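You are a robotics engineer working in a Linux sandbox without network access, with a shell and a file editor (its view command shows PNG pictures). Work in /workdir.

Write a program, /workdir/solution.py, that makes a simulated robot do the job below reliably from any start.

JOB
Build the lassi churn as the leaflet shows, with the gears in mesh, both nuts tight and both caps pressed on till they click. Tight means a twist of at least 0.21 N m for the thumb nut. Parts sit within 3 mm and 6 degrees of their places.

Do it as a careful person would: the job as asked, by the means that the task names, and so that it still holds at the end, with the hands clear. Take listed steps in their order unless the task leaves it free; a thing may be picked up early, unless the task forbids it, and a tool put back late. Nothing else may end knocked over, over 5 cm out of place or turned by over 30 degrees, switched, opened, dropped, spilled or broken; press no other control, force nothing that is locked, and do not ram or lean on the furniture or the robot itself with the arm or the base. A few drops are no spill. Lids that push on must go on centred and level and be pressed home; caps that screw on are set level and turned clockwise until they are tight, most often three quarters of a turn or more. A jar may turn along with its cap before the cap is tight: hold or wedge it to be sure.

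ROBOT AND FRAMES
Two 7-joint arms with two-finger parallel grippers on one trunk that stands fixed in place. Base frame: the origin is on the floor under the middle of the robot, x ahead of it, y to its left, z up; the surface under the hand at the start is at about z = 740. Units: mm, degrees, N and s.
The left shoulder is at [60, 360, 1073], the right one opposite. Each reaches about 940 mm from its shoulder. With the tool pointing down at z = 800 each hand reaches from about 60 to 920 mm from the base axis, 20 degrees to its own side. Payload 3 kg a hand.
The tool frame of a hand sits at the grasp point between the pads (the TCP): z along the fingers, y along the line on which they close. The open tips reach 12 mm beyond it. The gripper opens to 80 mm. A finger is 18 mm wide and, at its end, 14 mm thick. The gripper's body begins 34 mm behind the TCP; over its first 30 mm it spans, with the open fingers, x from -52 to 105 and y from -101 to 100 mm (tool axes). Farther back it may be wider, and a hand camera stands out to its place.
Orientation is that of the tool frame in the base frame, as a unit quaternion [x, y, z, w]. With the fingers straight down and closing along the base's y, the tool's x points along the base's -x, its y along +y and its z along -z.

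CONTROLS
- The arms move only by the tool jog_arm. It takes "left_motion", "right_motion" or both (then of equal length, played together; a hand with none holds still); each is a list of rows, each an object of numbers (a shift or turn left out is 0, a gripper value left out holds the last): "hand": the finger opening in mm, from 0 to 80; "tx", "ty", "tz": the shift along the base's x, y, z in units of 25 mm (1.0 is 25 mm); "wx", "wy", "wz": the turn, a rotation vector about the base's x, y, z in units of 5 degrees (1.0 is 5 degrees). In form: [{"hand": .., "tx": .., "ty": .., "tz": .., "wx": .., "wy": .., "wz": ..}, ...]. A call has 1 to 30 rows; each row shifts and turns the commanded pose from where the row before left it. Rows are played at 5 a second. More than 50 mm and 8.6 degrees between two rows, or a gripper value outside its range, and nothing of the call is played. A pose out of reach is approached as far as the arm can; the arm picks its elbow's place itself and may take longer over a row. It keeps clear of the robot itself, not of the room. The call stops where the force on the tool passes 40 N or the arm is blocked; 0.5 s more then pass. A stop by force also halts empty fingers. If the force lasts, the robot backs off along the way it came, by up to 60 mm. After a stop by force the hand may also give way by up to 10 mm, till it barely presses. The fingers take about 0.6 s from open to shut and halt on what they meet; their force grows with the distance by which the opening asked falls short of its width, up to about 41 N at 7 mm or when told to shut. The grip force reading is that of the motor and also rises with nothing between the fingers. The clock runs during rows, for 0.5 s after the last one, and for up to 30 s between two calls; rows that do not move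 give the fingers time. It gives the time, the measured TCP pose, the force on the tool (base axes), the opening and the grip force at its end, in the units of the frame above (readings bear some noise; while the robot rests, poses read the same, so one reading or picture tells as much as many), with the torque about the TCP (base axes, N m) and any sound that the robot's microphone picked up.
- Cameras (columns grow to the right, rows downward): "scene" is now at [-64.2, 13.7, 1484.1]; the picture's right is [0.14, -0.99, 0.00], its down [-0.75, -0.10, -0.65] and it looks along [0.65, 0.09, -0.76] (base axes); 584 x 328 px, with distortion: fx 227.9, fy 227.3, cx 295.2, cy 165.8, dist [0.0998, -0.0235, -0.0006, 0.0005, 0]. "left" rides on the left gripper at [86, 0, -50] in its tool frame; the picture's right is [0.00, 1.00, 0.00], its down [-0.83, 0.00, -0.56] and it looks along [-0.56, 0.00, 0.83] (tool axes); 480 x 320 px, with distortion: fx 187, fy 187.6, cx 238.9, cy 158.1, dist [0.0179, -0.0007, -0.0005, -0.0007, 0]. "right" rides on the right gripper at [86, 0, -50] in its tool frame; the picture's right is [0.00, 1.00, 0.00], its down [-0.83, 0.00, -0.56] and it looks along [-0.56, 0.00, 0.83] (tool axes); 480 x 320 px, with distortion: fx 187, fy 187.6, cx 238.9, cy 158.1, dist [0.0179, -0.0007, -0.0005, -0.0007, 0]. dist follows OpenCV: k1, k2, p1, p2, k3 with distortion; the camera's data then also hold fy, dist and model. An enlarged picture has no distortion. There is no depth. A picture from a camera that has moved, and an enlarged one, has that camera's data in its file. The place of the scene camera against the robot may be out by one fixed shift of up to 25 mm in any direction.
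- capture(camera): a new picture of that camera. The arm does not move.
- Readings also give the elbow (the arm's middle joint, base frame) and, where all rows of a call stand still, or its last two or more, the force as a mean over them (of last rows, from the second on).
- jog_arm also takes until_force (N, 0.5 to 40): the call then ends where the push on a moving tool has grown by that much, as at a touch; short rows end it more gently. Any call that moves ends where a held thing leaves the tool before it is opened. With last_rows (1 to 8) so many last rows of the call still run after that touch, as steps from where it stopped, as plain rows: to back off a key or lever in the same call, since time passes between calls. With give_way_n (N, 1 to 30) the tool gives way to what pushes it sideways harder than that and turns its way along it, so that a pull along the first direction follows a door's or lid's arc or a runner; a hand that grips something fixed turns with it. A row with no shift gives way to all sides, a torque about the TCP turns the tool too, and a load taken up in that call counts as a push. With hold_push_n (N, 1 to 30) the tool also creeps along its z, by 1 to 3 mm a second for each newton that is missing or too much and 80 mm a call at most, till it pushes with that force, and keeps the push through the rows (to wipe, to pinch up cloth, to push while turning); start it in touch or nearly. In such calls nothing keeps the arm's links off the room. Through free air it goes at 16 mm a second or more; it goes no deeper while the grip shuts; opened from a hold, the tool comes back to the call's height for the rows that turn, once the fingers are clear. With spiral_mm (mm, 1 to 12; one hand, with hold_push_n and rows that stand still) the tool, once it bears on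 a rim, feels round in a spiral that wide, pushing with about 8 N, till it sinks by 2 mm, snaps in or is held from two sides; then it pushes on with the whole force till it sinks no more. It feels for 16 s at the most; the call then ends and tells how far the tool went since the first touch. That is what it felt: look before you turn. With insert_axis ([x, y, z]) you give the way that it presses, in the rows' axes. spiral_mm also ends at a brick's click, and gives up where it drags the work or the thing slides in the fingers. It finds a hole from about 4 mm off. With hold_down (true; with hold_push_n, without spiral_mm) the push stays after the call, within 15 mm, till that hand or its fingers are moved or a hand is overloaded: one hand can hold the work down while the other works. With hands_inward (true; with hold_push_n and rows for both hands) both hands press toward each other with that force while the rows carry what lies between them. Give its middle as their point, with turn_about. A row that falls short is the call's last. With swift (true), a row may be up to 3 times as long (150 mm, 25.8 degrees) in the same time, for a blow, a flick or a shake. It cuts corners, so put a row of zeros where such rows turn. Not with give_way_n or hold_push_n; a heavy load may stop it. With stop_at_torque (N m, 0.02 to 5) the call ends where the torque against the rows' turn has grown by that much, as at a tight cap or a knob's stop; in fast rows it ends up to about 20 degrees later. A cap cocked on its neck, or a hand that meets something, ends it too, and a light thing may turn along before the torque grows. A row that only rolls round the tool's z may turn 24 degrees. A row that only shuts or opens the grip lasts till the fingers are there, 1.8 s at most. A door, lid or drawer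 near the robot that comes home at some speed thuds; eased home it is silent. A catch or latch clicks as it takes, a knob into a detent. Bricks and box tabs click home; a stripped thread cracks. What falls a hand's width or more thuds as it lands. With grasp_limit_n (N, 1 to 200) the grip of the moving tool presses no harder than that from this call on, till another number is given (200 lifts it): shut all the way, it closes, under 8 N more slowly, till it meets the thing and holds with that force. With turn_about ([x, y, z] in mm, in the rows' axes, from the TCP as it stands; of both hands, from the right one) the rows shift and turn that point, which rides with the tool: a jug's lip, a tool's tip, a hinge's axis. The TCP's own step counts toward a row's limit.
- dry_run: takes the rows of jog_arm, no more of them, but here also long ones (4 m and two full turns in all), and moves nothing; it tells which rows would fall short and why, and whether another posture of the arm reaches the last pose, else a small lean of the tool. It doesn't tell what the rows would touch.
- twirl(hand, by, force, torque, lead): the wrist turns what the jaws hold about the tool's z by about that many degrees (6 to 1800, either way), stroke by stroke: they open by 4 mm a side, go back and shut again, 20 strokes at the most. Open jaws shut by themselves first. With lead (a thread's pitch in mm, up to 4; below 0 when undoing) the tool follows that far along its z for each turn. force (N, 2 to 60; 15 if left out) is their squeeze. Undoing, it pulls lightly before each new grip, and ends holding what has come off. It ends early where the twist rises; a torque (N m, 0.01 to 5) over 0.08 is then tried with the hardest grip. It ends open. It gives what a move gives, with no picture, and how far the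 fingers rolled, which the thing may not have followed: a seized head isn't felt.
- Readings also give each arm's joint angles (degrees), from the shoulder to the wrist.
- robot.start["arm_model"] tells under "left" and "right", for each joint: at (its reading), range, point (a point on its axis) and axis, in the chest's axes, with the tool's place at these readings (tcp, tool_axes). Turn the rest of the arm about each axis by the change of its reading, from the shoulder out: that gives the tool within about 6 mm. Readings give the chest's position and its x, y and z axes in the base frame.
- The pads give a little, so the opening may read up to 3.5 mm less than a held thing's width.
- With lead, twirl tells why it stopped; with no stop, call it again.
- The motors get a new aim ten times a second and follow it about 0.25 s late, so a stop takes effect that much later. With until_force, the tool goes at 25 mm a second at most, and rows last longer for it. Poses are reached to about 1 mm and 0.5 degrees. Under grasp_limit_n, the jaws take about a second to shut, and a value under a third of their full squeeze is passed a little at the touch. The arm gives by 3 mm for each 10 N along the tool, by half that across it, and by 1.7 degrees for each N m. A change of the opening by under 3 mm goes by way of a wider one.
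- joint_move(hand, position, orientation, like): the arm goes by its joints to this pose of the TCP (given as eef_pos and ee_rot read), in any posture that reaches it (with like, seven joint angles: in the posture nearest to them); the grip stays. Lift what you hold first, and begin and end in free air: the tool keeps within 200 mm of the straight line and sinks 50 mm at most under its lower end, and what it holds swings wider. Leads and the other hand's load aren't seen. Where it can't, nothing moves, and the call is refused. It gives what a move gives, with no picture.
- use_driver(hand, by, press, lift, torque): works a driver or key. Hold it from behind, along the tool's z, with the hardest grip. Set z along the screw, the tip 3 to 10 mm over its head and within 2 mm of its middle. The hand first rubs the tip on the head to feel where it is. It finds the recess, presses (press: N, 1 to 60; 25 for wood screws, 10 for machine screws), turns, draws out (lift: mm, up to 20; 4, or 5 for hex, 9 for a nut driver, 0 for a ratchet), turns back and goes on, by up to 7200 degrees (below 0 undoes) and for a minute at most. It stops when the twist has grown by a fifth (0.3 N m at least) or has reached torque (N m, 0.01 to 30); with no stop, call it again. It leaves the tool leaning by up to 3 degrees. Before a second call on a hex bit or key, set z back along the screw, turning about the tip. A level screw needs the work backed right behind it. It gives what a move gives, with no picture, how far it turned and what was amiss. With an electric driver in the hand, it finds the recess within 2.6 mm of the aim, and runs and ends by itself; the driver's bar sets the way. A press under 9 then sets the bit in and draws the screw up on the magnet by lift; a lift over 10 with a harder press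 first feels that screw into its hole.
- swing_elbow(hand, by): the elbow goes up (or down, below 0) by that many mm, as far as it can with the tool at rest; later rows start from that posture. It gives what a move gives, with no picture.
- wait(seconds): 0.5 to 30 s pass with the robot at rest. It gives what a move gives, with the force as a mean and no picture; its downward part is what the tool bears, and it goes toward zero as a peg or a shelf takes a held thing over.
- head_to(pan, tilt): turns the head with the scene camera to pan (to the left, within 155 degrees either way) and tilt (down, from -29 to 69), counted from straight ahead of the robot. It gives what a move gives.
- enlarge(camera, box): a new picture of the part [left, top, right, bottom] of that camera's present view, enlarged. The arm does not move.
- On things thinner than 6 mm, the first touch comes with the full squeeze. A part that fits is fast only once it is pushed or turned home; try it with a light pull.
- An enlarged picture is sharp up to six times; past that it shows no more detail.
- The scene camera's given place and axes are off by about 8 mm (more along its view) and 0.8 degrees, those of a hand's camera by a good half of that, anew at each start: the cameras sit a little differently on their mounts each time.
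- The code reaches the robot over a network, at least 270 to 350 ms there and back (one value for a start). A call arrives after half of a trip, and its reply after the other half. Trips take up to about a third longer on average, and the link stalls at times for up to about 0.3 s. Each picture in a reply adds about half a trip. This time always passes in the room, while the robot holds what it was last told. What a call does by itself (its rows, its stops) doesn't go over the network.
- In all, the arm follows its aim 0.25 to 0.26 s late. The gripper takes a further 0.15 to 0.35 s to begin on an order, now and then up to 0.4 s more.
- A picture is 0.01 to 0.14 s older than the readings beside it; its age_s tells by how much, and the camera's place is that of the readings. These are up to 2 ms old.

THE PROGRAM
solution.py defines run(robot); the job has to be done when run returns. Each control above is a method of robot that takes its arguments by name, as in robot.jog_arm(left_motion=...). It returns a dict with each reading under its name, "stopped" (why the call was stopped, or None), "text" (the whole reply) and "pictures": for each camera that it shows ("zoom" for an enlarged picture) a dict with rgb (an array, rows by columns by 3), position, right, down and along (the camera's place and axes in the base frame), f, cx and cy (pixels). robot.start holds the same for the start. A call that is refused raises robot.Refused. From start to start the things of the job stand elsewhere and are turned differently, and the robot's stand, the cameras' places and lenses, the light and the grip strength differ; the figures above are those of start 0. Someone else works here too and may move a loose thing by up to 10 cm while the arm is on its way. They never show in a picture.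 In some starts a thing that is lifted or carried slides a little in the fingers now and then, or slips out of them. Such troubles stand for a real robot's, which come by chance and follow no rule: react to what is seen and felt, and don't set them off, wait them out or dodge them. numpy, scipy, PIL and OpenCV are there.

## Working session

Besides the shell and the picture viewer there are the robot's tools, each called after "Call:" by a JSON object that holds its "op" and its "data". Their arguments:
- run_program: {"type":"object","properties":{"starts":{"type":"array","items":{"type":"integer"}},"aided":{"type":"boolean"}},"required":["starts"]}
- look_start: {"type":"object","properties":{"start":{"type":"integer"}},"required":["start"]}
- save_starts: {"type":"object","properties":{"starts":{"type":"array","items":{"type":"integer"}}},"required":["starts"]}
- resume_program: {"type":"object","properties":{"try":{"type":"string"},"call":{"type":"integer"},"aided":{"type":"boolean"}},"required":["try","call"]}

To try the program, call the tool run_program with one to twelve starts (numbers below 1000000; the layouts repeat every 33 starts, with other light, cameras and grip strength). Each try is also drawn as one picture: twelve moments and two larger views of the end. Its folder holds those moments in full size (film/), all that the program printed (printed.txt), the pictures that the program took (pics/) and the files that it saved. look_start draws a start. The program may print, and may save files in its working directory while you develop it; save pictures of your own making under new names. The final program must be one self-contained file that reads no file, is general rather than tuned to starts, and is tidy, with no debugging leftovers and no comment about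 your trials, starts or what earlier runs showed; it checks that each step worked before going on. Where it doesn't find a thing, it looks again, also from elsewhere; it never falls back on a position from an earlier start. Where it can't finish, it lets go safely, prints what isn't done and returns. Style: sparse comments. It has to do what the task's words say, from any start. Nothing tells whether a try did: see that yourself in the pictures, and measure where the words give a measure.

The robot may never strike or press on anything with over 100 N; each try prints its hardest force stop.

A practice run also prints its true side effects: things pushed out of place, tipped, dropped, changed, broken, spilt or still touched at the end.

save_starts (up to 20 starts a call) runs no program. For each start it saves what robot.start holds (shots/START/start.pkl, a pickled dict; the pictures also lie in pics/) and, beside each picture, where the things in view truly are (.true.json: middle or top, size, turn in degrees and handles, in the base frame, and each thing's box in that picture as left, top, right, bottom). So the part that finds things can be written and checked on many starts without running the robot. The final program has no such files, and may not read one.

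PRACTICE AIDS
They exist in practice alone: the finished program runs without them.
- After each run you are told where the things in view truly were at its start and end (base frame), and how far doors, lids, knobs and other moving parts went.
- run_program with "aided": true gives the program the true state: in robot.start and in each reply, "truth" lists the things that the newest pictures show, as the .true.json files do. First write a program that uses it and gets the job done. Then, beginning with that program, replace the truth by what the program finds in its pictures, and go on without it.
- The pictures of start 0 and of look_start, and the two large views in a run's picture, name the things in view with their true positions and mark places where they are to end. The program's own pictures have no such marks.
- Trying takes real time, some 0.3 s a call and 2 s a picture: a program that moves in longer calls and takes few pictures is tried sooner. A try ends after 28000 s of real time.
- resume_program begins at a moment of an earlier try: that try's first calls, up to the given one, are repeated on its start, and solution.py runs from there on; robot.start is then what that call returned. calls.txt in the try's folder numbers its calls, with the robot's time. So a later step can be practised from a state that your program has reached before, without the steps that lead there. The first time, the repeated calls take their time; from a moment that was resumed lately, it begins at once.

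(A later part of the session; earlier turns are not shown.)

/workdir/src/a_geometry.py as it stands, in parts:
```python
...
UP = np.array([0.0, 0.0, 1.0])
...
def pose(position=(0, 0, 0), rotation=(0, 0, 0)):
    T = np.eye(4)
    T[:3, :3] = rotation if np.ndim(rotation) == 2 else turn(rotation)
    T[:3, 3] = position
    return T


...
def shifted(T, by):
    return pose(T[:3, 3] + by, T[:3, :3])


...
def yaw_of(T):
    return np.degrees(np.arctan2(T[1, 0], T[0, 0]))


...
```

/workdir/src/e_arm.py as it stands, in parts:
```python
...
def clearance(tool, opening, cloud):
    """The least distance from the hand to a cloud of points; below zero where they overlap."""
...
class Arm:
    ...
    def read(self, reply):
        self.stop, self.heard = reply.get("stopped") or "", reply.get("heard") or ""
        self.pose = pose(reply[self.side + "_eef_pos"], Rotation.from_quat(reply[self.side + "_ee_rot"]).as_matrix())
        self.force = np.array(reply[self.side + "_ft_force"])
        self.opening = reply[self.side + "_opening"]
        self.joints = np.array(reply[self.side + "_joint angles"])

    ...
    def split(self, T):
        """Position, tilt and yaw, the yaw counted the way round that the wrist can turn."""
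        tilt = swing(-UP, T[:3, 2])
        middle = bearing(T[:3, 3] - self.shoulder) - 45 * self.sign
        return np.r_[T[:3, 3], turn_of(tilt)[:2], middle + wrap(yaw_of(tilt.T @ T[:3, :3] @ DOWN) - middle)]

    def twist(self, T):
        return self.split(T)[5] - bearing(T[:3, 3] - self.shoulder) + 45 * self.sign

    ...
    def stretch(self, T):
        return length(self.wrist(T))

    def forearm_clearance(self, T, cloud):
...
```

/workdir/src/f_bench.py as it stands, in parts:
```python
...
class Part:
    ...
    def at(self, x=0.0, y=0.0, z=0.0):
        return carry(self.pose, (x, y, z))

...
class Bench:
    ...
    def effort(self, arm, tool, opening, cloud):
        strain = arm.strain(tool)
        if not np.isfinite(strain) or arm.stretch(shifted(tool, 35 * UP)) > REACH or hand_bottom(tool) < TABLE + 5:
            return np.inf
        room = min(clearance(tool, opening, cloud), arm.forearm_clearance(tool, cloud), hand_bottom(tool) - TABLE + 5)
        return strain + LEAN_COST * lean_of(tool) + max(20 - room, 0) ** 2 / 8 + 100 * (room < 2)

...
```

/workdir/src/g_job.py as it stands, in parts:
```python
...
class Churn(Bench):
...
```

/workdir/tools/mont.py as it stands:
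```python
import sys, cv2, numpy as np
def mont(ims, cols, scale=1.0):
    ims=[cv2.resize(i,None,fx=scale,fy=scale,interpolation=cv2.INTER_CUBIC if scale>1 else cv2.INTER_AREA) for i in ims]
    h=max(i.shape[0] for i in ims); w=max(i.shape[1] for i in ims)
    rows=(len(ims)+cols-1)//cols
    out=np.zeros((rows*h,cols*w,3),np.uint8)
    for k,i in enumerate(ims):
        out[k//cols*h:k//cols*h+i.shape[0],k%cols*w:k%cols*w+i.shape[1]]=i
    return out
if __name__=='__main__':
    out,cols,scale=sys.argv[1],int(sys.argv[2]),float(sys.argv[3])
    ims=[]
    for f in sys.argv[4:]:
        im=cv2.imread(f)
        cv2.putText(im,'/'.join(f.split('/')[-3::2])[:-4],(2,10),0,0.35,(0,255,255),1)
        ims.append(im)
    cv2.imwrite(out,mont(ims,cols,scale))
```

Call:
{"op": "run_program", "data": {"starts": [20,21,22,23,24,25,26,27], "aided": false}}

```text
start 20: the program ran to its end; ended at 1296 s after 507 calls; force stops 0; side effects: none; picture: runs/024_start20/film.png
truly, at the start (base frame, mm): churn base middle [597.0, 91.0, 821.0], turned -99.0 degrees; churn pot middle [894.0, 443.0, 784.0], turned 110.0 degrees; churn shaft middle [767.0, 332.0, 824.0], turned -62.0 degrees; paddle wheel middle [560.0, 434.0, 749.0], turned -140.0 degrees; paddle wheel middle [384.0, 261.0, 749.0], turned -152.0 degrees; paddle spacer middle [653.0, 375.0, 746.0], turned 151.0 degrees; pot lid middle [372.0, 402.0, 751.0], turned 97.0 degrees; pillar middle [617.0, -135.0, 796.0], turned 75.0 degrees; pillar middle [716.0, -140.0, 796.0], turned 107.0 degrees; bridge middle [733.0, 91.0, 765.0], turned -86.0 degrees; shaft bush middle [471.0, 241.0, 749.0], turned 150.0 degrees; axle collar middle [593.0, -219.0, 744.0], turned 21.0 degrees; small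 gear middle [864.0, -215.0, 750.0], turned 115.0 degrees; crank gear middle [465.0, -164.0, 767.0], turned 56.0 degrees; thumb nut middle [644.0, -186.0, 747.0], turned 61.0 degrees; thumb nut middle [516.0, -293.0, 747.0], turned 74.0 degrees
truly, at the end (base frame, mm): churn base middle [595.0, 92.0, 821.0], turned -100.0 degrees; churn pot middle [595.0, 92.0, 806.0], turned 119.0 degrees; churn shaft middle [595.0, 92.0, 845.0], turned -88.0 degrees; paddle wheel middle [595.0, 92.0, 797.0], turned -148.0 degrees; paddle spacer middle [595.0, 92.0, 812.0], turned 123.0 degrees; pot lid middle [595.0, 93.0, 855.0], turned 68.0 degrees; pillar middle [615.0, 200.0, 818.0], turned 107.0 degrees; pillar middle [576.0, -16.0, 818.0], turned 126.0 degrees; bridge middle [595.0, 92.0, 899.0], turned -100.0 degrees; shaft bush middle [596.0, 92.0, 886.0], turned 103.0 degrees; small gear middle [596.0, 92.0, 906.0], turned 152.0 degrees; crank gear middle [586.0, 42.0, 923.0], turned -101.0 degrees; thumb nut middle [614.0, 200.0, 895.0], turned 70.0 degrees; thumb nut middle [575.0, -16.0, 895.0], turned 74.0 degrees; shaft cap middle [596.0, 92.0, 924.0], turned -21.0 degrees; axle cap middle [586.0, 42.0, 924.0], turned 59.0 degrees
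The churn is built.

start 21: the program ran to its end; ended at 1349 s after 534 calls; force stops 0; side effects: none; picture: runs/024_start21/film.png
truly, at the start (base frame, mm): churn base middle [531.0, 203.0, 821.0], turned -180.0 degrees; churn pot middle [801.0, 502.0, 784.0], turned -49.0 degrees; churn shaft middle [788.0, 385.0, 824.0], turned -99.0 degrees; paddle wheel middle [567.0, 505.0, 749.0], turned 145.0 degrees; paddle wheel middle [673.0, 519.0, 749.0], turned -98.0 degrees; paddle spacer middle [578.0, 584.0, 746.0], turned 115.0 degrees; pot lid middle [509.0, 380.0, 751.0], turned 76.0 degrees; pillar middle [563.0, -213.0, 796.0], turned 137.0 degrees; pillar middle [902.0, -124.0, 796.0], turned -64.0 degrees; bridge middle [734.0, 185.0, 765.0], turned -95.0 degrees; shaft bush middle [650.0, -158.0, 749.0], turned -48.0 degrees; axle collar middle [599.0, 55.0, 744.0], turned -175.0 degrees; small gear middle [735.0, -48.0, 750.0], turned 88.0 degrees; crank gear middle [734.0, -213.0, 767.0], turned -25.0 degrees; thumb nut middle [677.0, -22.0, 747.0], turned -157.0 degrees; thumb nut middle [534.0, -22.0, 747.0], turned 83.0 degrees
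truly, at the end (base frame, mm): churn base middle [530.0, 204.0, 821.0], turned -179.0 degrees; churn pot middle [530.0, 204.0, 806.0], turned -120.0 degrees; churn shaft middle [530.0, 204.0, 845.0], turned -119.0 degrees; paddle wheel middle [531.0, 205.0, 827.0], turned 121.0 degrees; paddle wheel middle [530.0, 204.0, 797.0], turned -119.0 degrees; paddle spacer middle [530.0, 204.0, 812.0], turned -40.0 degrees; pot lid middle [530.0, 205.0, 855.0], turned 50.0 degrees; pillar middle [420.0, 203.0, 818.0], turned -37.0 degrees; bridge middle [530.0, 204.0, 899.0], turned -179.0 degrees; shaft bush middle [530.0, 204.0, 886.0], turned -74.0 degrees; axle collar middle [479.0, 203.0, 892.0], turned 168.0 degrees; small gear middle [530.0, 205.0, 906.0], turned -179.0 degrees; crank gear middle [478.0, 203.0, 923.0], turned -180.0 degrees; thumb nut middle [640.0, 206.0, 895.0], turned -153.0 degrees; thumb nut middle [420.0, 203.0, 895.0], turned 96.0 degrees; shaft cap middle [530.0, 204.0, 924.0], turned -162.0 degrees
The churn is built.

start 22: the program ran to its end; ended at 1193 s after 446 calls; force stops 0; side effects: none; picture: runs/024_start22/film.png
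truly, at the start (base frame, mm): churn base middle [575.0, 121.0, 821.0], turned -89.0 degrees; churn pot middle [933.0, 421.0, 784.0], turned -19.0 degrees; churn shaft middle [740.0, 328.0, 824.0], turned -82.0 degrees; paddle wheel middle [337.0, 319.0, 749.0], turned -144.0 degrees; paddle wheel middle [609.0, 511.0, 749.0], turned 66.0 degrees; paddle spacer middle [457.0, 66.0, 746.0], turned 128.0 degrees; pot lid middle [544.0, 385.0, 751.0], turned -91.0 degrees; pillar middle [556.0, 295.0, 796.0], turned 78.0 degrees; pillar middle [915.0, -226.0, 796.0], turned -174.0 degrees; bridge middle [735.0, 125.0, 765.0], turned -90.0 degrees; shaft bush middle [501.0, -57.0, 749.0], turned -162.0 degrees; axle collar middle [625.0, -233.0, 744.0], turned -57.0 degrees; small gear middle [598.0, -96.0, 750.0], turned -175.0 degrees; crank gear middle [728.0, -137.0, 767.0], turned 141.0 degrees; thumb nut middle [839.0, -166.0, 747.0], turned -159.0 degrees; thumb nut middle [567.0, -225.0, 747.0], turned 114.0 degrees
truly, at the end (base frame, mm): churn base middle [573.0, 121.0, 821.0], turned -89.0 degrees; churn pot middle [572.0, 122.0, 806.0], turned -49.0 degrees; churn shaft middle [573.0, 122.0, 845.0], turned -101.0 degrees; paddle wheel middle [573.0, 122.0, 797.0], turned -41.0 degrees; paddle spacer middle [572.0, 121.0, 812.0], turned 64.0 degrees; pot lid middle [573.0, 122.0, 855.0], turned -96.0 degrees; pillar middle [571.0, 232.0, 818.0], turned 60.0 degrees; pillar middle [574.0, 11.0, 818.0], turned -95.0 degrees; bridge middle [573.0, 122.0, 899.0], turned -89.0 degrees; shaft bush middle [573.0, 122.0, 886.0], turned -132.0 degrees; small gear middle [573.0, 122.0, 906.0], turned -161.0 degrees; crank gear middle [574.0, 71.0, 923.0],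 turned -89.0 degrees; thumb nut middle [571.0, 231.0, 895.0], turned -107.0 degrees; thumb nut middle [574.0, 11.0, 895.0], turned 144.0 degrees; shaft cap middle [573.0, 122.0, 924.0], turned 161.0 degrees; axle cap middle [574.0, 70.0, 924.0], turned -38.0 degrees
The churn is built.

start 23: the program ran to its end; ended at 1121 s after 434 calls; force stops 0; side effects: none; picture: runs/024_start23/film.png
truly, at the start (base frame, mm): churn base middle [570.0, 175.0, 821.0], turned -90.0 degrees; churn pot middle [804.0, 516.0, 784.0], turned 131.0 degrees; churn shaft middle [717.0, 358.0, 824.0], turned -86.0 degrees; paddle wheel middle [541.0, 557.0, 749.0], turned 102.0 degrees; paddle wheel middle [352.0, 394.0, 749.0], turned 148.0 degrees; paddle spacer middle [443.0, 152.0, 746.0], turned -105.0 degrees; pot lid middle [558.0, 414.0, 751.0], turned -79.0 degrees; pillar middle [679.0, 272.0, 796.0], turned 137.0 degrees; pillar middle [576.0, -132.0, 796.0], turned 24.0 degrees; bridge middle [735.0, 175.0, 765.0], turned -90.0 degrees; shaft bush middle [436.0, 77.0, 749.0], turned -68.0 degrees; axle collar middle [786.0, 167.0, 744.0], turned 95.0 degrees; small gear middle [478.0, -238.0, 750.0], turned 43.0 degrees; crank gear middle [656.0, -30.0, 767.0], turned 25.0 degrees; thumb nut middle [381.0, -27.0, 747.0], turned -169.0 degrees; thumb nut middle [466.0, 7.0, 747.0], turned -3.0 degrees
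truly, at the end (base frame, mm): churn base middle [568.0, 175.0, 821.0], turned -90.0 degrees; churn pot middle [568.0, 175.0, 806.0], turned 99.0 degrees; churn shaft middle [569.0, 174.0, 845.0], turned -93.0 degrees; paddle wheel middle [568.0, 175.0, 797.0], turned -33.0 degrees; pot lid middle [568.0, 175.0, 855.0], turned -110.0 degrees; pillar middle [570.0, 284.0, 818.0], turned 131.0 degrees; pillar middle [567.0, 65.0, 818.0], turned 42.0 degrees; bridge middle [569.0, 174.0, 899.0], turned -90.0 degrees; axle collar middle [569.0, 122.0, 892.0], turned 17.0 degrees; small gear middle [569.0, 173.0, 906.0], turned 87.0 degrees; crank gear middle [569.0, 122.0, 923.0], turned -90.0 degrees; thumb nut middle [569.0, 285.0, 895.0], turned -153.0 degrees; thumb nut middle [568.0, 65.0, 895.0], turned 17.0 degrees; axle cap middle [569.0, 122.0, 924.0], turned 98.0 degrees; kulfi stand middle [595.0, -616.0, 784.0], turned -90.0 degrees
The churn is built.

start 24: the program ran to its end; ended at 1193 s after 454 calls; force stops 0; side effects: none; picture: runs/024_start24/film.png
truly, at the start (base frame, mm): churn base middle [550.0, 8.0, 821.0], turned -88.0 degrees; churn pot middle [338.0, 171.0, 784.0], turned -178.0 degrees; churn shaft middle [659.0, 255.0, 824.0], turned -89.0 degrees; paddle wheel middle [851.0, 327.0, 749.0], turned -2.0 degrees; paddle wheel middle [507.0, 355.0, 749.0], turned 179.0 degrees; paddle spacer middle [676.0, 433.0, 746.0], turned -137.0 degrees; pot lid middle [558.0, 244.0, 751.0], turned -94.0 degrees; pillar middle [721.0, -332.0, 796.0], turned 5.0 degrees; pillar middle [895.0, -288.0, 796.0], turned 69.0 degrees; bridge middle [715.0, 57.0, 765.0], turned -96.0 degrees; shaft bush middle [507.0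, -294.0, 749.0], turned 14.0 degrees; axle collar middle [405.0, -28.0, 744.0], turned 8.0 degrees; small gear middle [627.0, -173.0, 750.0], turned 22.0 degrees; crank gear middle [730.0, -194.0, 767.0], turned -145.0 degrees; thumb nut middle [570.0, -255.0, 747.0], turned 35.0 degrees; thumb nut middle [534.0, -198.0, 747.0], turned -154.0 degrees
truly, at the end (base frame, mm): churn base middle [550.0, 8.0, 821.0], turned -88.0 degrees; churn pot middle [550.0, 9.0, 806.0], turned 178.0 degrees; churn shaft middle [550.0, 9.0, 845.0], turned -112.0 degrees; paddle wheel middle [551.0, 9.0, 827.0], turned -51.0 degrees; paddle wheel middle [550.0, 9.0, 797.0], turned 127.0 degrees; paddle spacer middle [550.0, 9.0, 812.0], turned -173.0 degrees; pot lid middle [550.0, 9.0, 855.0], turned -110.0 degrees; pillar middle [545.0, 119.0, 818.0], turned 25.0 degrees; pillar middle [555.0, -101.0, 818.0], turned 121.0 degrees; bridge middle [551.0, 8.0, 899.0], turned -87.0 degrees; shaft bush middle [551.0, 9.0, 886.0], turned 47.0 degrees; small gear middle [551.0, 9.0, 906.0], turned 134.0 degrees; crank gear middle [553.0, -43.0, 923.0], turned -91.0 degrees; thumb nut middle [545.0, 118.0, 895.0], turned 43.0 degrees; thumb nut middle [555.0, -102.0, 895.0], turned -180.0 degrees; shaft cap middle [551.0, 9.0, 924.0], turned -8.0 degrees
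The churn is built.

start 25: the program ran to its end; ended at 1299 s after 510 calls; force stops 0; side effects: none; picture: runs/024_start25/film.png
truly, at the start (base frame, mm): churn base middle [564.0, 55.0, 821.0], turned 12.0 degrees; churn pot middle [907.0, 419.0, 784.0], turned 31.0 degrees; churn shaft middle [767.0, 267.0, 824.0], turned -99.0 degrees; paddle wheel middle [505.0, 423.0, 749.0], turned 76.0 degrees; paddle wheel middle [678.0, 321.0, 749.0], turned -65.0 degrees; paddle spacer middle [589.0, 232.0, 746.0], turned -111.0 degrees; pot lid middle [478.0, 253.0, 751.0], turned -117.0 degrees; pillar middle [647.0, -234.0, 796.0], turned -85.0 degrees; pillar middle [759.0, -151.0, 796.0], turned -119.0 degrees; bridge middle [765.0, 59.0, 765.0], turned -92.0 degrees; shaft bush middle [834.0, 118.0, 749.0], turned -84.0 degrees; axle collar middle [656.0, 237.0, 744.0], turned 104.0 degrees; small gear middle [541.0, -168.0, 750.0], turned -106.0 degrees; crank gear middle [660.0, -115.0, 767.0], turned 150.0 degrees; thumb nut middle [729.0, -331.0, 747.0], turned 88.0 degrees; thumb nut middle [372.0, -69.0, 747.0], turned 60.0 degrees
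truly, at the end (base frame, mm): churn base middle [562.0, 55.0, 821.0], turned 12.0 degrees; churn pot middle [561.0, 55.0, 806.0], turned -30.0 degrees; churn shaft middle [561.0, 55.0, 845.0], turned -128.0 degrees; paddle wheel middle [561.0, 55.0, 797.0], turned 52.0 degrees; paddle wheel middle [561.0, 55.0, 827.0], turned -68.0 degrees; paddle spacer middle [561.0, 55.0, 812.0], turned -136.0 degrees; pot lid middle [561.0, 55.0, 855.0], turned -129.0 degrees; pillar middle [455.0, 33.0, 818.0], turned -73.0 degrees; pillar middle [669.0, 78.0, 818.0], turned -120.0 degrees; bridge middle [562.0, 55.0, 899.0], turned -168.0 degrees; shaft bush middle [834.0, 118.0, 749.0], turned -84.0 degrees; axle collar middle [511.0, 44.0, 892.0], turned 9.0 degrees; small gear middle [541.0, -168.0, 750.0], turned -106.0 degrees; crank gear middle [660.0, -115.0, 767.0], turned 150.0 degrees; thumb nut middle [670.0, 78.0, 895.0], turned 89.0 degrees; thumb nut middle [455.0, 33.0, 895.0], turned 3.0 degrees
Stopped because no hand can get at the bush. Not done: bush, pinion, crank, blue cap, red cap

start 26: the program ran to its end; ended at 1183 s after 474 calls; force stops 0; side effects: none; picture: runs/024_start26/film.png
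truly, at the start (base frame, mm): churn base middle [484.0, 49.0, 821.0], turned -73.0 degrees; churn pot middle [857.0, 387.0, 784.0], turned 179.0 degrees; churn shaft middle [657.0, 241.0, 824.0], turned -95.0 degrees; paddle wheel middle [417.0, 297.0, 749.0], turned -18.0 degrees; paddle wheel middle [597.0, 432.0, 749.0], turned -14.0 degrees; paddle spacer middle [778.0, 264.0, 746.0], turned -21.0 degrees; pot lid middle [555.0, 297.0, 751.0], turned -90.0 degrees; pillar middle [604.0, -184.0, 796.0], turned 64.0 degrees; pillar middle [636.0, 46.0, 796.0], turned -138.0 degrees; bridge middle [740.0, 56.0, 765.0], turned -75.0 degrees; shaft bush middle [337.0, -85.0, 749.0], turned -85.0 degrees; axle collar middle [529.0, -158.0, 744.0], turned -141.0 degrees; small gear middle [425.0, -268.0, 750.0], turned -142.0 degrees; crank gear middle [860.0, -293.0, 767.0], turned 42.0 degrees; thumb nut middle [750.0, -317.0, 747.0], turned 104.0 degrees; thumb nut middle [700.0, -355.0, 747.0], turned -91.0 degrees
truly, at the end (base frame, mm): churn base middle [483.0, 48.0, 821.0], turned -73.0 degrees; churn pot middle [483.0, 49.0, 806.0], turned -170.0 degrees; churn shaft middle [483.0, 49.0, 845.0], turned -110.0 degrees; paddle wheel middle [483.0, 50.0, 797.0], turned -51.0 degrees; paddle spacer middle [483.0, 50.0, 812.0], turned -70.0 degrees; pot lid middle [483.0, 50.0, 855.0], turned -104.0 degrees; pillar middle [451.0, 154.0, 818.0], turned 85.0 degrees; pillar middle [515.0, -57.0, 818.0], turned -140.0 degrees; bridge middle [483.0, 49.0, 899.0], turned -73.0 degrees; small gear middle [484.0, 49.0, 906.0], turned -110.0 degrees; crank gear middle [498.0, 0.0, 923.0], turned -73.0 degrees; thumb nut middle [451.0, 154.0, 895.0], turned 127.0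 degrees; thumb nut middle [514.0, -57.0, 895.0], turned -92.0 degrees; shaft cap middle [483.0, 49.0, 924.0], turned 49.0 degrees; axle cap middle [498.0, -1.0, 924.0], turned -54.0 degrees; ring rack middle [615.0, -500.0, 755.0], turned -70.0 degrees
The churn is built.

start 27: the program ran to its end; ended at 819 s after 394 calls; force stops 0; side effects: none; picture: runs/024_start27/film.png
truly, at the start (base frame, mm): churn base middle [608.0, 28.0, 821.0], turned -91.0 degrees; churn pot middle [887.0, 364.0, 784.0], turned -36.0 degrees; churn shaft middle [740.0, 286.0, 824.0], turned -119.0 degrees; paddle wheel middle [508.0, 388.0, 749.0], turned -13.0 degrees; paddle wheel middle [423.0, 247.0, 749.0], turned 17.0 degrees; paddle spacer middle [688.0, 367.0, 746.0], turned -151.0 degrees; pot lid middle [624.0, 258.0, 751.0], turned -78.0 degrees; pillar middle [767.0, 117.0, 796.0], turned 174.0 degrees; pillar middle [854.0, -220.0, 796.0], turned 49.0 degrees; bridge middle [838.0, -54.0, 765.0], turned 95.0 degrees; shaft bush middle [397.0, -168.0, 749.0], turned 170.0 degrees; axle collar middle [766.0, 27.0, 744.0], turned -162.0 degrees; small gear middle [725.0, -119.0, 750.0], turned 52.0 degrees; crank gear middle [698.0, -221.0, 767.0], turned -126.0 degrees; thumb nut middle [460.0, 70.0, 747.0], turned 169.0 degrees; thumb nut middle [488.0, -191.0, 747.0], turned 67.0 degrees
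truly, at the end (base frame, mm): churn base middle [608.0, 28.0, 821.0], turned -91.0 degrees; churn pot middle [608.0, 28.0, 806.0], turned -20.0 degrees; churn shaft middle [608.0, 28.0, 845.0], turned -153.0 degrees; paddle wheel middle [608.0, 29.0, 827.0], turned -33.0 degrees; paddle spacer middle [608.0, 29.0, 812.0], turned 178.0 degrees; pot lid middle [608.0, 28.0, 855.0], turned -96.0 degrees; pillar middle [605.0, -83.0, 818.0], turned 167.0 degrees; pillar middle [610.0, 138.0, 818.0], turned 89.0 degrees; bridge middle [838.0, -54.0, 765.0], turned 95.0 degrees; shaft bush middle [397.0, -168.0, 749.0], turned 170.0 degrees; axle collar middle [766.0, 27.0, 744.0], turned -162.0 degrees; small gear middle [725.0, -119.0, 750.0], turned 52.0 degrees; crank gear middle [698.0, -221.0, 767.0], turned -126.0 degrees; thumb nut middle [460.0, 70.0, 747.0], turned 169.0 degrees; thumb nut middle [488.0, -191.0, 747.0], turned 67.0 degrees; shaft cap middle [621.0, -306.0, 747.0], turned 80.0 degrees
Stopped because no hand can get at the bridge. Not done: bridge, nut, nut, collar, bush, pinion, crank, blue cap, red cap
```

```bash
cd /workdir && for s in 20 21 22 23 24 25 26 27; do echo "== $s"; grep -E 'TROUBLE|rake|STAGE|Traceback' runs/024_start$s/notes.txt | cut -c1-150 | head -12; done; ls runs/024_start25 runs/024_start25/film
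```

```text
== 20
[201 389s] TROUBLE the bridge slipped out of the fingers
[258 495s] TROUBLE the nut slipped out of the fingers
[353 1006s] TROUBLE the collar is not between the fingers
== 21
[154 291s] grasp pillar right [ 900.  -123.5  851.4   10.3  -28.2   20. ] 28 50 (0, 30, 0, 0) STAGE 57.2
[157 301s] grasp pillar right [ 901.3 -123.3  851.4   10.3  -28.2   20. ] 28 50 (0, 30, 0, 0) STAGE 54.4
[197 389s] TROUBLE the pillar slipped out of the fingers
[222 430s] grasp pillar left [ 664.2   29.   759.    43.9   -9.9 -102.7] 28 50 108 STAGE 65.3
[224 437s] grasp pillar left [ 664.4   29.2  759.    43.9   -9.9 -102.7] 28 50 108 STAGE 65.0
[312 750s] TROUBLE the nut is no longer where it was
== 22
[39 72s] grasp pot left [892.5 389.5 818.2 -18.4 -15.4 -50. ] 2.5 24.5 (0, 24, 0, 0) STAGE 51.4
[41 83s] grasp pot left [894.9 390.1 818.4 -23.  -19.3 -50. ] 2.5 24.5 (0, 30, 0, 0) STAGE 53.7
[193 384s] grasp pillar right [ 913.5 -227.   851.2    0.   -24.     0. ] 28 50 (0, 24, 0, 0) STAGE 54.9
[196 395s] grasp pillar right [ 915.8 -226.3  851.2    4.2  -23.6   10. ] 28 50 (0, 24, 0, 0) STAGE 52.8
[277 706s] grasp nut right [ 840.  -165.5  756.9    4.1  -11.3   20. ] 28 50 (0, 12, 0, 0) STAGE 41.2
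[279 712s] grasp nut right [ 840.1 -165.7  756.9    4.1  -11.3   20. ] 28 50 (0, 12, 0, 0) STAGE 41.2
== 23
[196 378s] TROUBLE the bridge is no longer where it was
== 24
[101 188s] TROUBLE the spacer is no longer where it was
== 25
[304 887s] rake bush 150 None None
[304 887s] TROUBLE no hand can get at the bush
[331 939s] rake bush 150 None None
[331 939s] TROUBLE no hand can get at the bush
[361 1000s] rake bush 150 None None
[361 1000s] TROUBLE no hand can get at the bush
[389 1055s] rake bush 150 None None
[389 1055s] TROUBLE no hand can get at the bush
[421 1119s] rake bush 150 None None
[421 1119s] TROUBLE no hand can get at the bush
[449 1173s] rake bush 150 None None
[449 1173s] TROUBLE no hand can get at the bush
== 26
[119 219s] TROUBLE the wheel is no longer where it was
[238 449s] TROUBLE the bridge slipped out of the fingers
== 27
[192 360s] rake bridge 150 None None
[192 360s] TROUBLE no hand can get at the bridge
[221 416s] rake bridge 150 None None
[221 416s] TROUBLE no hand can get at the bridge
[249 478s] rake bridge 150 None None
[249 478s] TROUBLE no hand can get at the bridge
[279 544s] rake bridge 150 None None
[279 544s] TROUBLE no hand can get at the bridge
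[305 604s] rake bridge 150 None None
[305 604s] TROUBLE no hand can get at the bridge
[333 668s] rake bridge 150 None None
[333 668s] TROUBLE no hand can get at the bridge
runs/024_start25:
calls.txt
film
film.png
log.pkl
notes.txt
pics
printed.txt
solution.py

runs/024_start25/film:
00_0s.png
01_49s.png
02_91s.png
03_138s.png
04_199s.png
05_252s.png
06_349s.png
07_440s.png
08_730s.png
09_1036s.png
10_1151s.png
11_1299s.png
```

View /workdir/runs/024_start25/film.png

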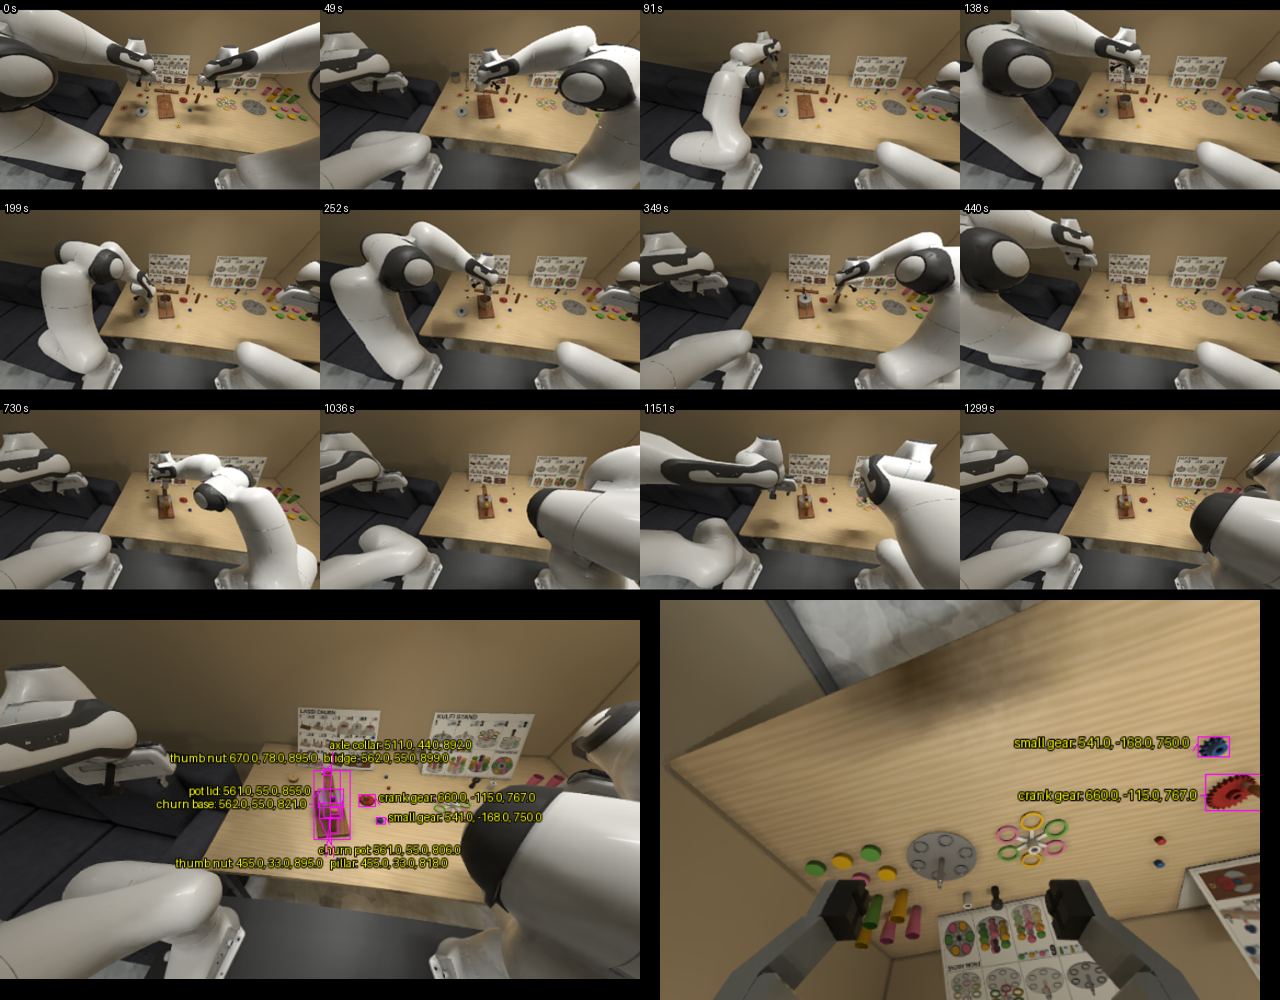

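View /workdir/runs/024_start27/film.png

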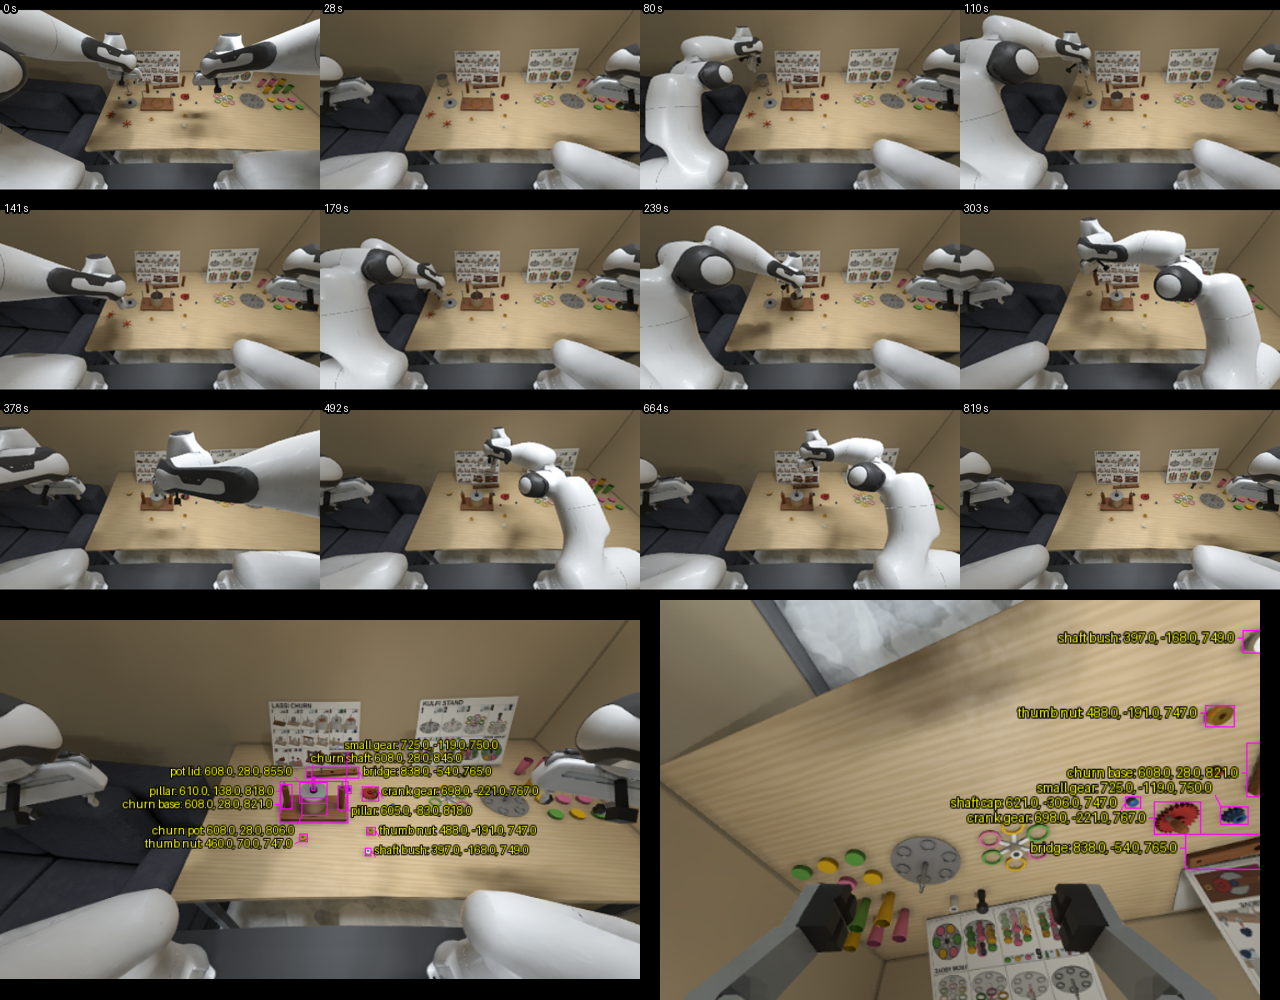

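```bash
cd /workdir && cat tools/common.py && cat tools/mock.py && grep -E 'survey (bush|bridge)' runs/024_start2[57]/notes.txt; tools/n 024_start27 185 20
```

```text
import sys,glob,pickle,time,os
sys.path.insert(0,'/workdir/tools')
from mont import mont
for f in sorted(glob.glob('/workdir/src/*.py')): exec(compile(open(f).read(),f,'exec'))
np.set_printoptions(precision=2,suppress=True,linewidth=200)
def overlay(view,shape,T,cover=None,text='',gain=1.3,im=None):
    if im is None: im=np.clip(255*(view.rgb[...,::-1]/255.)**(1/gain),0,255).astype(np.uint8).copy()
    c=(view.fingers+(cover or Shape())).placed(inverse(T)) if cover is not False else None
    tr=Trace(view,shape,inverse(view.camera)@T,c)
    for p,w in zip(tr.pixels,tr.weight): im[int(round(p[1])),int(round(p[0]))]=(0,255,0) if w>.7 else (255,255,0)
    cv2.putText(im,text,(2,12),0,.42,(0,255,255))
    return im
def xmount(x): return MOUNT@pose(x[:3],x[3:])
M0={'right':xmount(np.array([3.882,3.984,1.295,-0.543,-0.359,0.236])),'left':xmount(np.array([-2.231,-4.016,2.617,0.474,0.021,-0.053]))}
def padcal(E,side):
    vs=[View(e['pic'],MOUNT,80) for e in E if e['side']==side and e['tag'] in('padl','padr')]
    for v in vs: v.camera=MOUNT; v.fingers=Shape()
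    T,s=locate(vs,open_pads(),np.eye(4),[8,8,8,.3,.3,.3],(16,14,16),step=1.5)
    return inverse(T)@MOUNT
def survey_views(d):
    E=pickle.load(open(d+'/pics.pkl','rb'))
    M={s:padcal(E,s) for s in('left','right')}
    return [View(e['pic'],M[e['side']],80) for e in E if e['tag']=='survey'],E
NAMES={'churn base':'base','churn pot':'pot','churn shaft':'shaft','paddle wheel':'wheel','paddle spacer':'spacer','pot lid':'lid','pillar':'pillar','bridge':'bridge','shaft bush':'bush','axle collar':'collar','small gear':'pinion','crank gear':'crank','thumb nut':'nut'}
def truths(E):
    out={}
    for e in E:
        for t in e.get('truth') or []:
            if t['name'] in NAMES and not any(k[0]==NAMES[t['name']] and abs(k[1]-t['centre'][0])+abs(k[2]-t['centre'][1])<8 for k in out): out[(NAMES[t['name']],*t['centre'][:2])]=t['yaw']
    return out
def surveys():
    for d,(ps,tr) in pickle.load(open('/workdir/view/surveys.pkl','rb')).items():
        yield d,[View(p,m,80) for p,m in ps],tr
def note(*a,**k): pass
class Log:
    def __init__(s,d):
        s.d=d=d if '/' in d else glob.glob(f'/workdir/runs/{d}')[0]; s.L=pickle.load(open(d+'/log.pkl','rb')); s.fits=s.L['fits']
        s.files=sorted(glob.glob(d+'/pics/*_zoom.png'),key=lambda f:int(os.path.basename(f).split('_')[0]))[-len(s.L['views']):]
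    def view(s,i):
        e=s.L['views'][i]; v=View(dict(e['pic'],rgb=cv2.imread(s.files[i])[...,::-1].copy()),e['mount'],e['opening']); v.e=e; return v
    def fit(s,i):
        f=s.fits[i]; return [s.view(j) for j in f['views']],Shape(f['edges'],f['solids']),Shape((),f['cover']),f
def dimfit(fn,m,groups,reaches=(4,3,2,1.2,.8,.5,.4),msig=5):
    """groups: (views,T,spread,cover); fits shape dims m and the poses"""
    m0=m=np.array(m,float); X=np.zeros((len(groups),6)); n=len(m)
    for reach in reaches:
        sh=fn(m); dP=[(fn(m+.01*np.eye(n)[k]).edges[:,:3]-sh.edges[:,:3])/.01 for k in range(n)]
        from scipy.spatial import cKDTree; tree=cKDTree(sh.edges[:,:3])
        sig=np.concatenate([np.zeros(n)+msig]+[np.maximum(g[2],1e-4) for g in groups]); N=np.diag(sig**-2.); b=-np.r_[m-m0,X.ravel()]/sig**2; sup=[]
        for gi,(views,T0,spread,cover) in enumerate(groups):
            P=lambda x:pose(T0[:3,3]+x[:3],turn(x[3:])@T0[:3,:3])
            for v in views:
                C=inverse(v.camera); T=C@P(X[gi]); tr=Trace(v,sh,T,(v.fingers+(cover or Shape())).placed(inverse(P(X[gi]))))
                if len(tr.points)<8: continue
                idx=tree.query(tr.points)[1]; w=max(reach*tr.scale,2+reach); off,tru=tr.snap(w)
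                J=[v.pixels(carry(T,tr.points+.01*d[idx])) for d in dP]+[v.pixels(carry(C@P(X[gi]+.01*e),tr.points)) for e in np.eye(6)]
                J=((np.array(J)-tr.pixels)*tr.normals).sum(-1).T/.01; W=.15*tr.weight*tru/(1+(2.5*off/w)**2); ii=np.r_[0:n,n+6*gi:n+6*gi+6]
                N[np.ix_(ii,ii)]+=J.T*W@J; b[ii]+=J.T*W@off; sup.append(tr.weight@(tru*(abs(off)<.7*w))/tr.weight.sum())
        d=np.linalg.solve(N,b); m=m+d[:n]; X+=d[n:].reshape(-1,6)
    print('m',m,'+-',np.sqrt(np.diag(np.linalg.inv(N)))[:n],'support',np.round(np.mean(sup),2),np.round(np.min(sup),2)); return m,X
"""mock.py starts... : kinematic dry run with clearance report"""
exec(open('/workdir/tools/common.py').read())
np.set_printoptions(precision=0)
LAY=pickle.load(open('/workdir/view/layouts.pkl','rb')); V='-v' in sys.argv
def note(*a,quiet=False):
    if V or a[0] in('TROUBLE','set down') or a[0]=='grasp' and a[-1]>35 and sys._getframe(2).f_code.co_name=='fetch' or a[0]=='   vantage' and a[1]>7: print(' ',*a,CUR[0] if a[0]!='grasp' else '')
def log_view(*a): pass
CUR=['']
def checkpoint(b): CUR[0]=[p.kind for p in b.parts if not p.fitted][0]
def restore(b): return True
def locate(views,shape,guess,*a,**k):
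    f=sys._getframe(1); p=f.f_locals.get('part')
    if f.f_code.co_name=='sight' and p.kind in KEYED: guess=upright(guess[:3,3],p.true_yaw)
    v=views[-1]; tr=Trace(v,shape,inverse(v.camera)@guess,(v.fingers+(k.get('cover') or (a[4] if len(a)>4 else None) or Shape())).placed(inverse(guess)))
    if tr.weight.sum()<13: print('  few edges',f.f_code.co_name,CUR[0],round(tr.weight.sum()))
    return guess,.9
def survey(s,*a): raise SystemError
Churn.survey=survey
class R:
    class Refused(Exception): pass
    def __init__(s,n):
        s.start=pickle.load(open(f'/workdir/shots/{n}/start.pkl','rb')); s.st=dict(s.start); s.t=70; s.worst={}; s.calls=0
    def get(s,side): return pose(s.st[side+'_eef_pos'],Rotation.from_quat(s.st[side+'_ee_rot']).as_matrix())
    def put(s,arm,T):
        s.st[arm.side+'_eef_pos']=T[:3,3]; s.st[arm.side+'_ee_rot']=Rotation.from_matrix(T[:3,:3]).as_quat(); s.st[arm.side+'_joint angles']=[0]*6+[arm.sign*arm.twist(T)-45]
    def bad(s,key,v): s.worst[CUR[0],key]=min(s.worst.get((CUR[0],key),99),round(float(v)))
    def jog_arm(s,**k):
        s.st.pop('heard',None); s.st['stopped']=None; s.calls+=1
        for arm in s.b.arms:
            rows=k.get(arm.side+'_motion',[]); T=s.get(arm.side); s.t+=.2*len(rows)+(1.2 if rows else 0)
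            for r in rows:
                d=25*np.array([r['tx'],r['ty'],r['tz']]); w=5*np.array([r['wx'],r['wy'],r['wz']]); assert length(d)<50 and length(w)<8.6,(d,w)
                T=pose(T[:3,3]+d,turn(w)@T[:3,:3])
                if 'hand' in r:
                    f=sys._getframe(3); s.st[arm.side+'_opening']=r['hand'] or f.f_locals['hold'].width
                if arm.stretch(T)>715: s.bad('stretch',715-arm.stretch(T))
                if arm.stretch(T)<225: s.bad('fold',arm.stretch(T)-225)
                if abs(arm.twist(T))>155: s.bad('twist',155-abs(arm.twist(T)))
                cur=[p for p in s.b.parts if not p.fitted][:1]
                cl=s.b.cloud(T[:3,3],arm.load,*cur); cl=cl[length((cl-T[:3,3])[:,:2])>(0 if length(d)>25 else 34)]
                c=clearance(T,s.st[arm.side+'_opening'],cl)
                if c<7: s.bad('hand',c)
                c=arm.forearm_clearance(T,cl)
                if c<10: s.bad('arm',c)
                if arm.load and length(d)>8 and (len(cl:=cl[length((cl-s.b.base.at())[:,:2])>150])):
                    c=length(cl[:,None]-carry(T@arm.held,arm.load.shape.cloud[::9])).min()
                    if c<12: s.bad('load',c)
            s.put(arm,T)
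        if k.get('until_force',0)>20: s.st['heard']='snap'
        return dict(s.st)
    def twirl(s,hand,**k):
        arm=s.b.arms[hand=='right']; s.put(arm,at_height(s.get(hand),TABLE+148+15.5)); s.t+=170
        return dict(s.st,stopped='the twist at the wrist rose to the torque asked for')
    def enlarge(s,camera,box):
        C=s.get(camera)@MOUNT; z=480/(box[2]-box[0]); s.t+=.55; s.calls+=1
        return dict(s.st,pictures=dict(zoom=dict(rgb=np.zeros((320,480,3),np.uint8),f=187.3*z,cx=(239-box[0])*z,cy=(158-box[1])*z,position=C[:3,3],right=C[:3,0],down=C[:3,1],along=C[:3,2])))
for n in [int(a) for a in sys.argv[1:] if a[0]!='-']:
    t=time.time(); r=R(n); b=r.b=Churn(r); P,b.leaflets=LAY[n]; b.brink=pickle.load(open("/workdir/view/brinks.pkl","rb"))[n][0]; print('start',n)
    for p,(T,y) in zip(b.parts,P): p.pose,p.true_yaw=T,y
    b.holder=b.shaft.pose; b.base.fitted=True; b.done=1; CUR[0]='init'
    move_both(b.arms,[a.rest for a in b.arms]); r.worst={}
    try: b.build(); b.park()
    except (Trouble,SystemError) as e: print('  FAILED',e)
    print('  time',round(r.t),'calls',r.calls,'cpu',round(time.time()-t),' '.join(f'{k[0]}/{k[1]}:{v}' for k,v in r.worst.items()))
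runs/024_start25/notes.txt:. [24 30s] survey bridge [763.5  58.  740. ] 89
runs/024_start25/notes.txt:. [24 30s] survey bush [829.5 116.5 740. ] 0
runs/024_start25/notes.txt:. [43 79s] survey bridge [763.5  59.5 740. ] 88
runs/024_start25/notes.txt:. [43 79s] survey bush [831. 118. 740.] 0
runs/024_start27/notes.txt:. [24 28s] survey bridge [838.5 -51.5 740. ] 95
runs/024_start27/notes.txt:. [24 28s] survey bush [ 397.5 -167.   740. ] 0
runs/024_start27/notes.txt:. [39 70s] survey bridge [837. -53. 740.] 95
runs/024_start27/notes.txt:. [39 70s] survey bush [ 396. -167.  740.] 0
[185 344s] fit66 inspect pillar [ 603.8 -112. 949. ] -7.7 tilt 0.2 d [ 0.2 -0.1 -0.1] 0.87
[185 344s] held pillar [-0.2 -0. 0.1] [-0.1 0. 0.1] 0.87 27.3
[187 347s] fit67 inspect pillar [604.4 -81.8 914.1] -7.9 tilt 0.2 d [-0. 0. 0.] 0.86
[187 347s] held pillar [ 0.1 -0. -0. ] [ 0. -0. 0.1] 0.86 27.3
[188 350s] lowered pillar 157 [ 0.4 1. -1.4] [ 0. -0.4 -0.6] False
[189 357s] lowered pillar 22 [ 1.2 -0.3 0. ] [0.1 0.1 0.5] True
[192 360s] fit68 confirm pillar [604.1 -83. 761.2] -7.5 tilt 0.4 d [ 0.1 -1.4 -0.8] 0.82
[192 360s] === checkpoint ['bridge']
[192 360s] rake bridge 150 None None
[192 360s] TROUBLE no hand can get at the bridge
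[213 398s] candidate bridge [837. -53.] 0.59
[218 412s] unwind right [ 2.9 55.5 39. 50.8 -31.7 82.3 11.2]
[219 414s] unwound [18.8 50.5 5.3 51. -4.1 78.8 1.6]
[221 416s] fit69 attempt [838.4 -52.6 740.1] 94.6 tilt 0.0 d [1.4 0.4 0.1] 0.82
[221 416s] made out bridge [838.4 -52.6 740. ] 0 [(0, 0.82)]
[221 416s] rake bridge 150 None None
[221 416s] TROUBLE no hand can get at the bridge
[241 460s] candidate bridge [837. -53.] 0.6
[244 470s] unwind right [ 12.1 57.6 30.5 42.9 -25.5 84.1 65.6]
[245 472s] unwound [25.8 55.4 -1.7 42. 1.4 82.8 57.7]
```

```bash
cd /workdir && ls tools shots && cat > tools/state.py <<'E'
exec(open('/workdir/tools/common.py').read())
np.set_printoptions(precision=1)
class R0:
    class Refused(Exception): pass
    start=pickle.load(open('/workdir/shots/0/start.pkl','rb'))
def state(run,kind,nth=0):
    L=pickle.load(open(f'/workdir/runs/{run}/log.pkl','rb'))
    S=[pickle.loads(s) for c,s in L['cps']]
    b=Churn(R0)
    S=[s for s in S if [p.kind for p,d in zip(b.parts,s['parts']) if not d['fitted']][0]==kind]; s=S[nth]
    vars(b).update(s['bench'])
    for p,d in zip(b.parts,s['parts']): vars(p).update({k:d[k] for k in ('pose','home','staged','fitted') if k in d})
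    for a,d in zip(b.arms,s['arms']): vars(a).update(d)
    return b,[p for p in b.parts if not p.fitted][0]
E
cat > /tmp/a.py <<'E'
exec(open('/workdir/tools/state.py').read())
for run,kind in (('024_start25','bush'),('024_start27','bridge')):
    b,p=state(run,kind); print(run,b.leaflets,p.at(),yaw_of(p.pose),b.base.at(),[a.shoulder for a in b.arms])
    cloud=b.cloud(p.at(z=p.height/2),p); out=[]
    for h in p.holds:
        t=p.pose@h.tool
        for a in b.arms:
            if a.stretch(t)<730:
                out.append((round(min(clearance(t,h.opening,cloud),a.forearm_clearance(t,cloud)),1),round(clearance(t,h.opening,cloud),1),round(a.forearm_clearance(t,cloud)),a.side,h.family,h.opening,round(a.stretch(t)),round(a.stretch(shifted(t,35*UP))),round(a.twist(t)),round(b.effort(a,t,h.opening,cloud),0),a.split(t)))
    out.sort(key=lambda o:-o[0])
    for o in out[:8]: print(*o)
E
python3 /tmp/a.py
```

```text
shots:
0
1
10
11
12
13
14
15
16
17
18
19
2
3
33
38
4
44
5
6
7
71
8
9

tools:
allsurveys.py
build.py
cal1.py
cal2.py
common.py
drops.py
ed.py
feeds.py
hard.py
joints.py
meas.py
mklay.py
mock.py
mock2.py
mockall
mocklib.py
mont.py
n
plot.py
rep.py
show.py
stats.py
svbench.py
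t1.py
t10.py
t11.py
t12.py
t13.py
t2.py
t3.py
t4.py
t5.py
t6.py
t7.py
t8.py
t9.py
tdbench.py
track.py
truth.py
024_start25 [(np.float64(886.5), np.float64(61.0)), (np.float64(886.5), np.float64(-615.5))] [831. 118. 740.] 0.0 [561.5  55.6 740. ] [array([  60.1,  360.1, 1073. ]), array([  60.1, -359.9, 1073. ])]
10.7 30.0 11 left (0, 0, 0, 0) 45 727 723 62 inf [831.  118.  764.5   0.    0.   -0. ]
10.7 28.9 11 left (0, 0, 0, 0) 45 727 723 72 inf [831.  118.  764.5   0.    0.   10. ]
10.7 23.8 11 left (0, 0, 0, 0) 45 727 723 82 inf [831.  118.  764.5   0.    0.   20. ]
10.7 12.4 11 left (0, 0, 0, 0) 45 727 723 92 inf [831.  118.  764.5   0.    0.   30. ]
10.7 12.7 11 left (0, 0, 0, 0) 45 727 723 32 inf [831.  118.  764.5   0.    0.  -30. ]
10.7 23.8 11 left (0, 0, 0, 0) 45 727 723 42 inf [831.  118.  764.5   0.    0.  -20. ]
10.7 28.8 11 left (0, 0, 0, 0) 45 727 723 52 inf [831.  118.  764.5   0.    0.  -10. ]
2.6 5.7 3 left (0, 6, 0, 0) 45 717 712 102 inf [831.  118.  765.3   3.9  -4.6  40. ]
024_start27 [(np.float64(886.5), np.float64(26.5)), (np.float64(886.5), np.float64(-662.0))] [837. -53. 740.] 95.0 [607.1  27.9 740. ] [array([  59.8,  359.9, 1073. ]), array([  59.8, -360.1, 1073. ])]
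3.2 9.8 3 right (0, -18, 0, 130) 32 719 713 155 inf [832.6  -2.2 774.9  12.7 -12.7 225. ]
3.2 9.8 3 right (0, 18, 0, 310) 32 719 713 -25 inf [832.6  -2.2 774.9  12.7 -12.7  45. ]
2.4 20.9 2 right (0, -18, 0, 120) 32 716 711 145 inf [832.6  -2.2 774.9  10.3 -14.7 215. ]
2.4 20.9 2 right (0, 18, 0, 300) 32 716 711 -35 inf [832.6  -2.2 774.9  10.3 -14.7  35. ]
2.3 2.3 3 right (0, -18, 0, 140) 32 723 718 165 inf [832.6  -2.2 774.9  14.7 -10.3 235. ]
2.3 2.3 3 right (0, 18, 0, 320) 32 723 718 -15 inf [832.6  -2.2 774.9  14.7 -10.3  55. ]
-0.9 -0.9 0 right (0, -24, 0, 150) 32 717 712 175 inf [832.6  -2.2 775.2  21.8 -10.1 245. ]
-0.9 -0.9 0 right (0, 24, 0, 330) 32 717 712 -5 inf [832.6  -2.2 775.2  21.8 -10.1  65. ]
```

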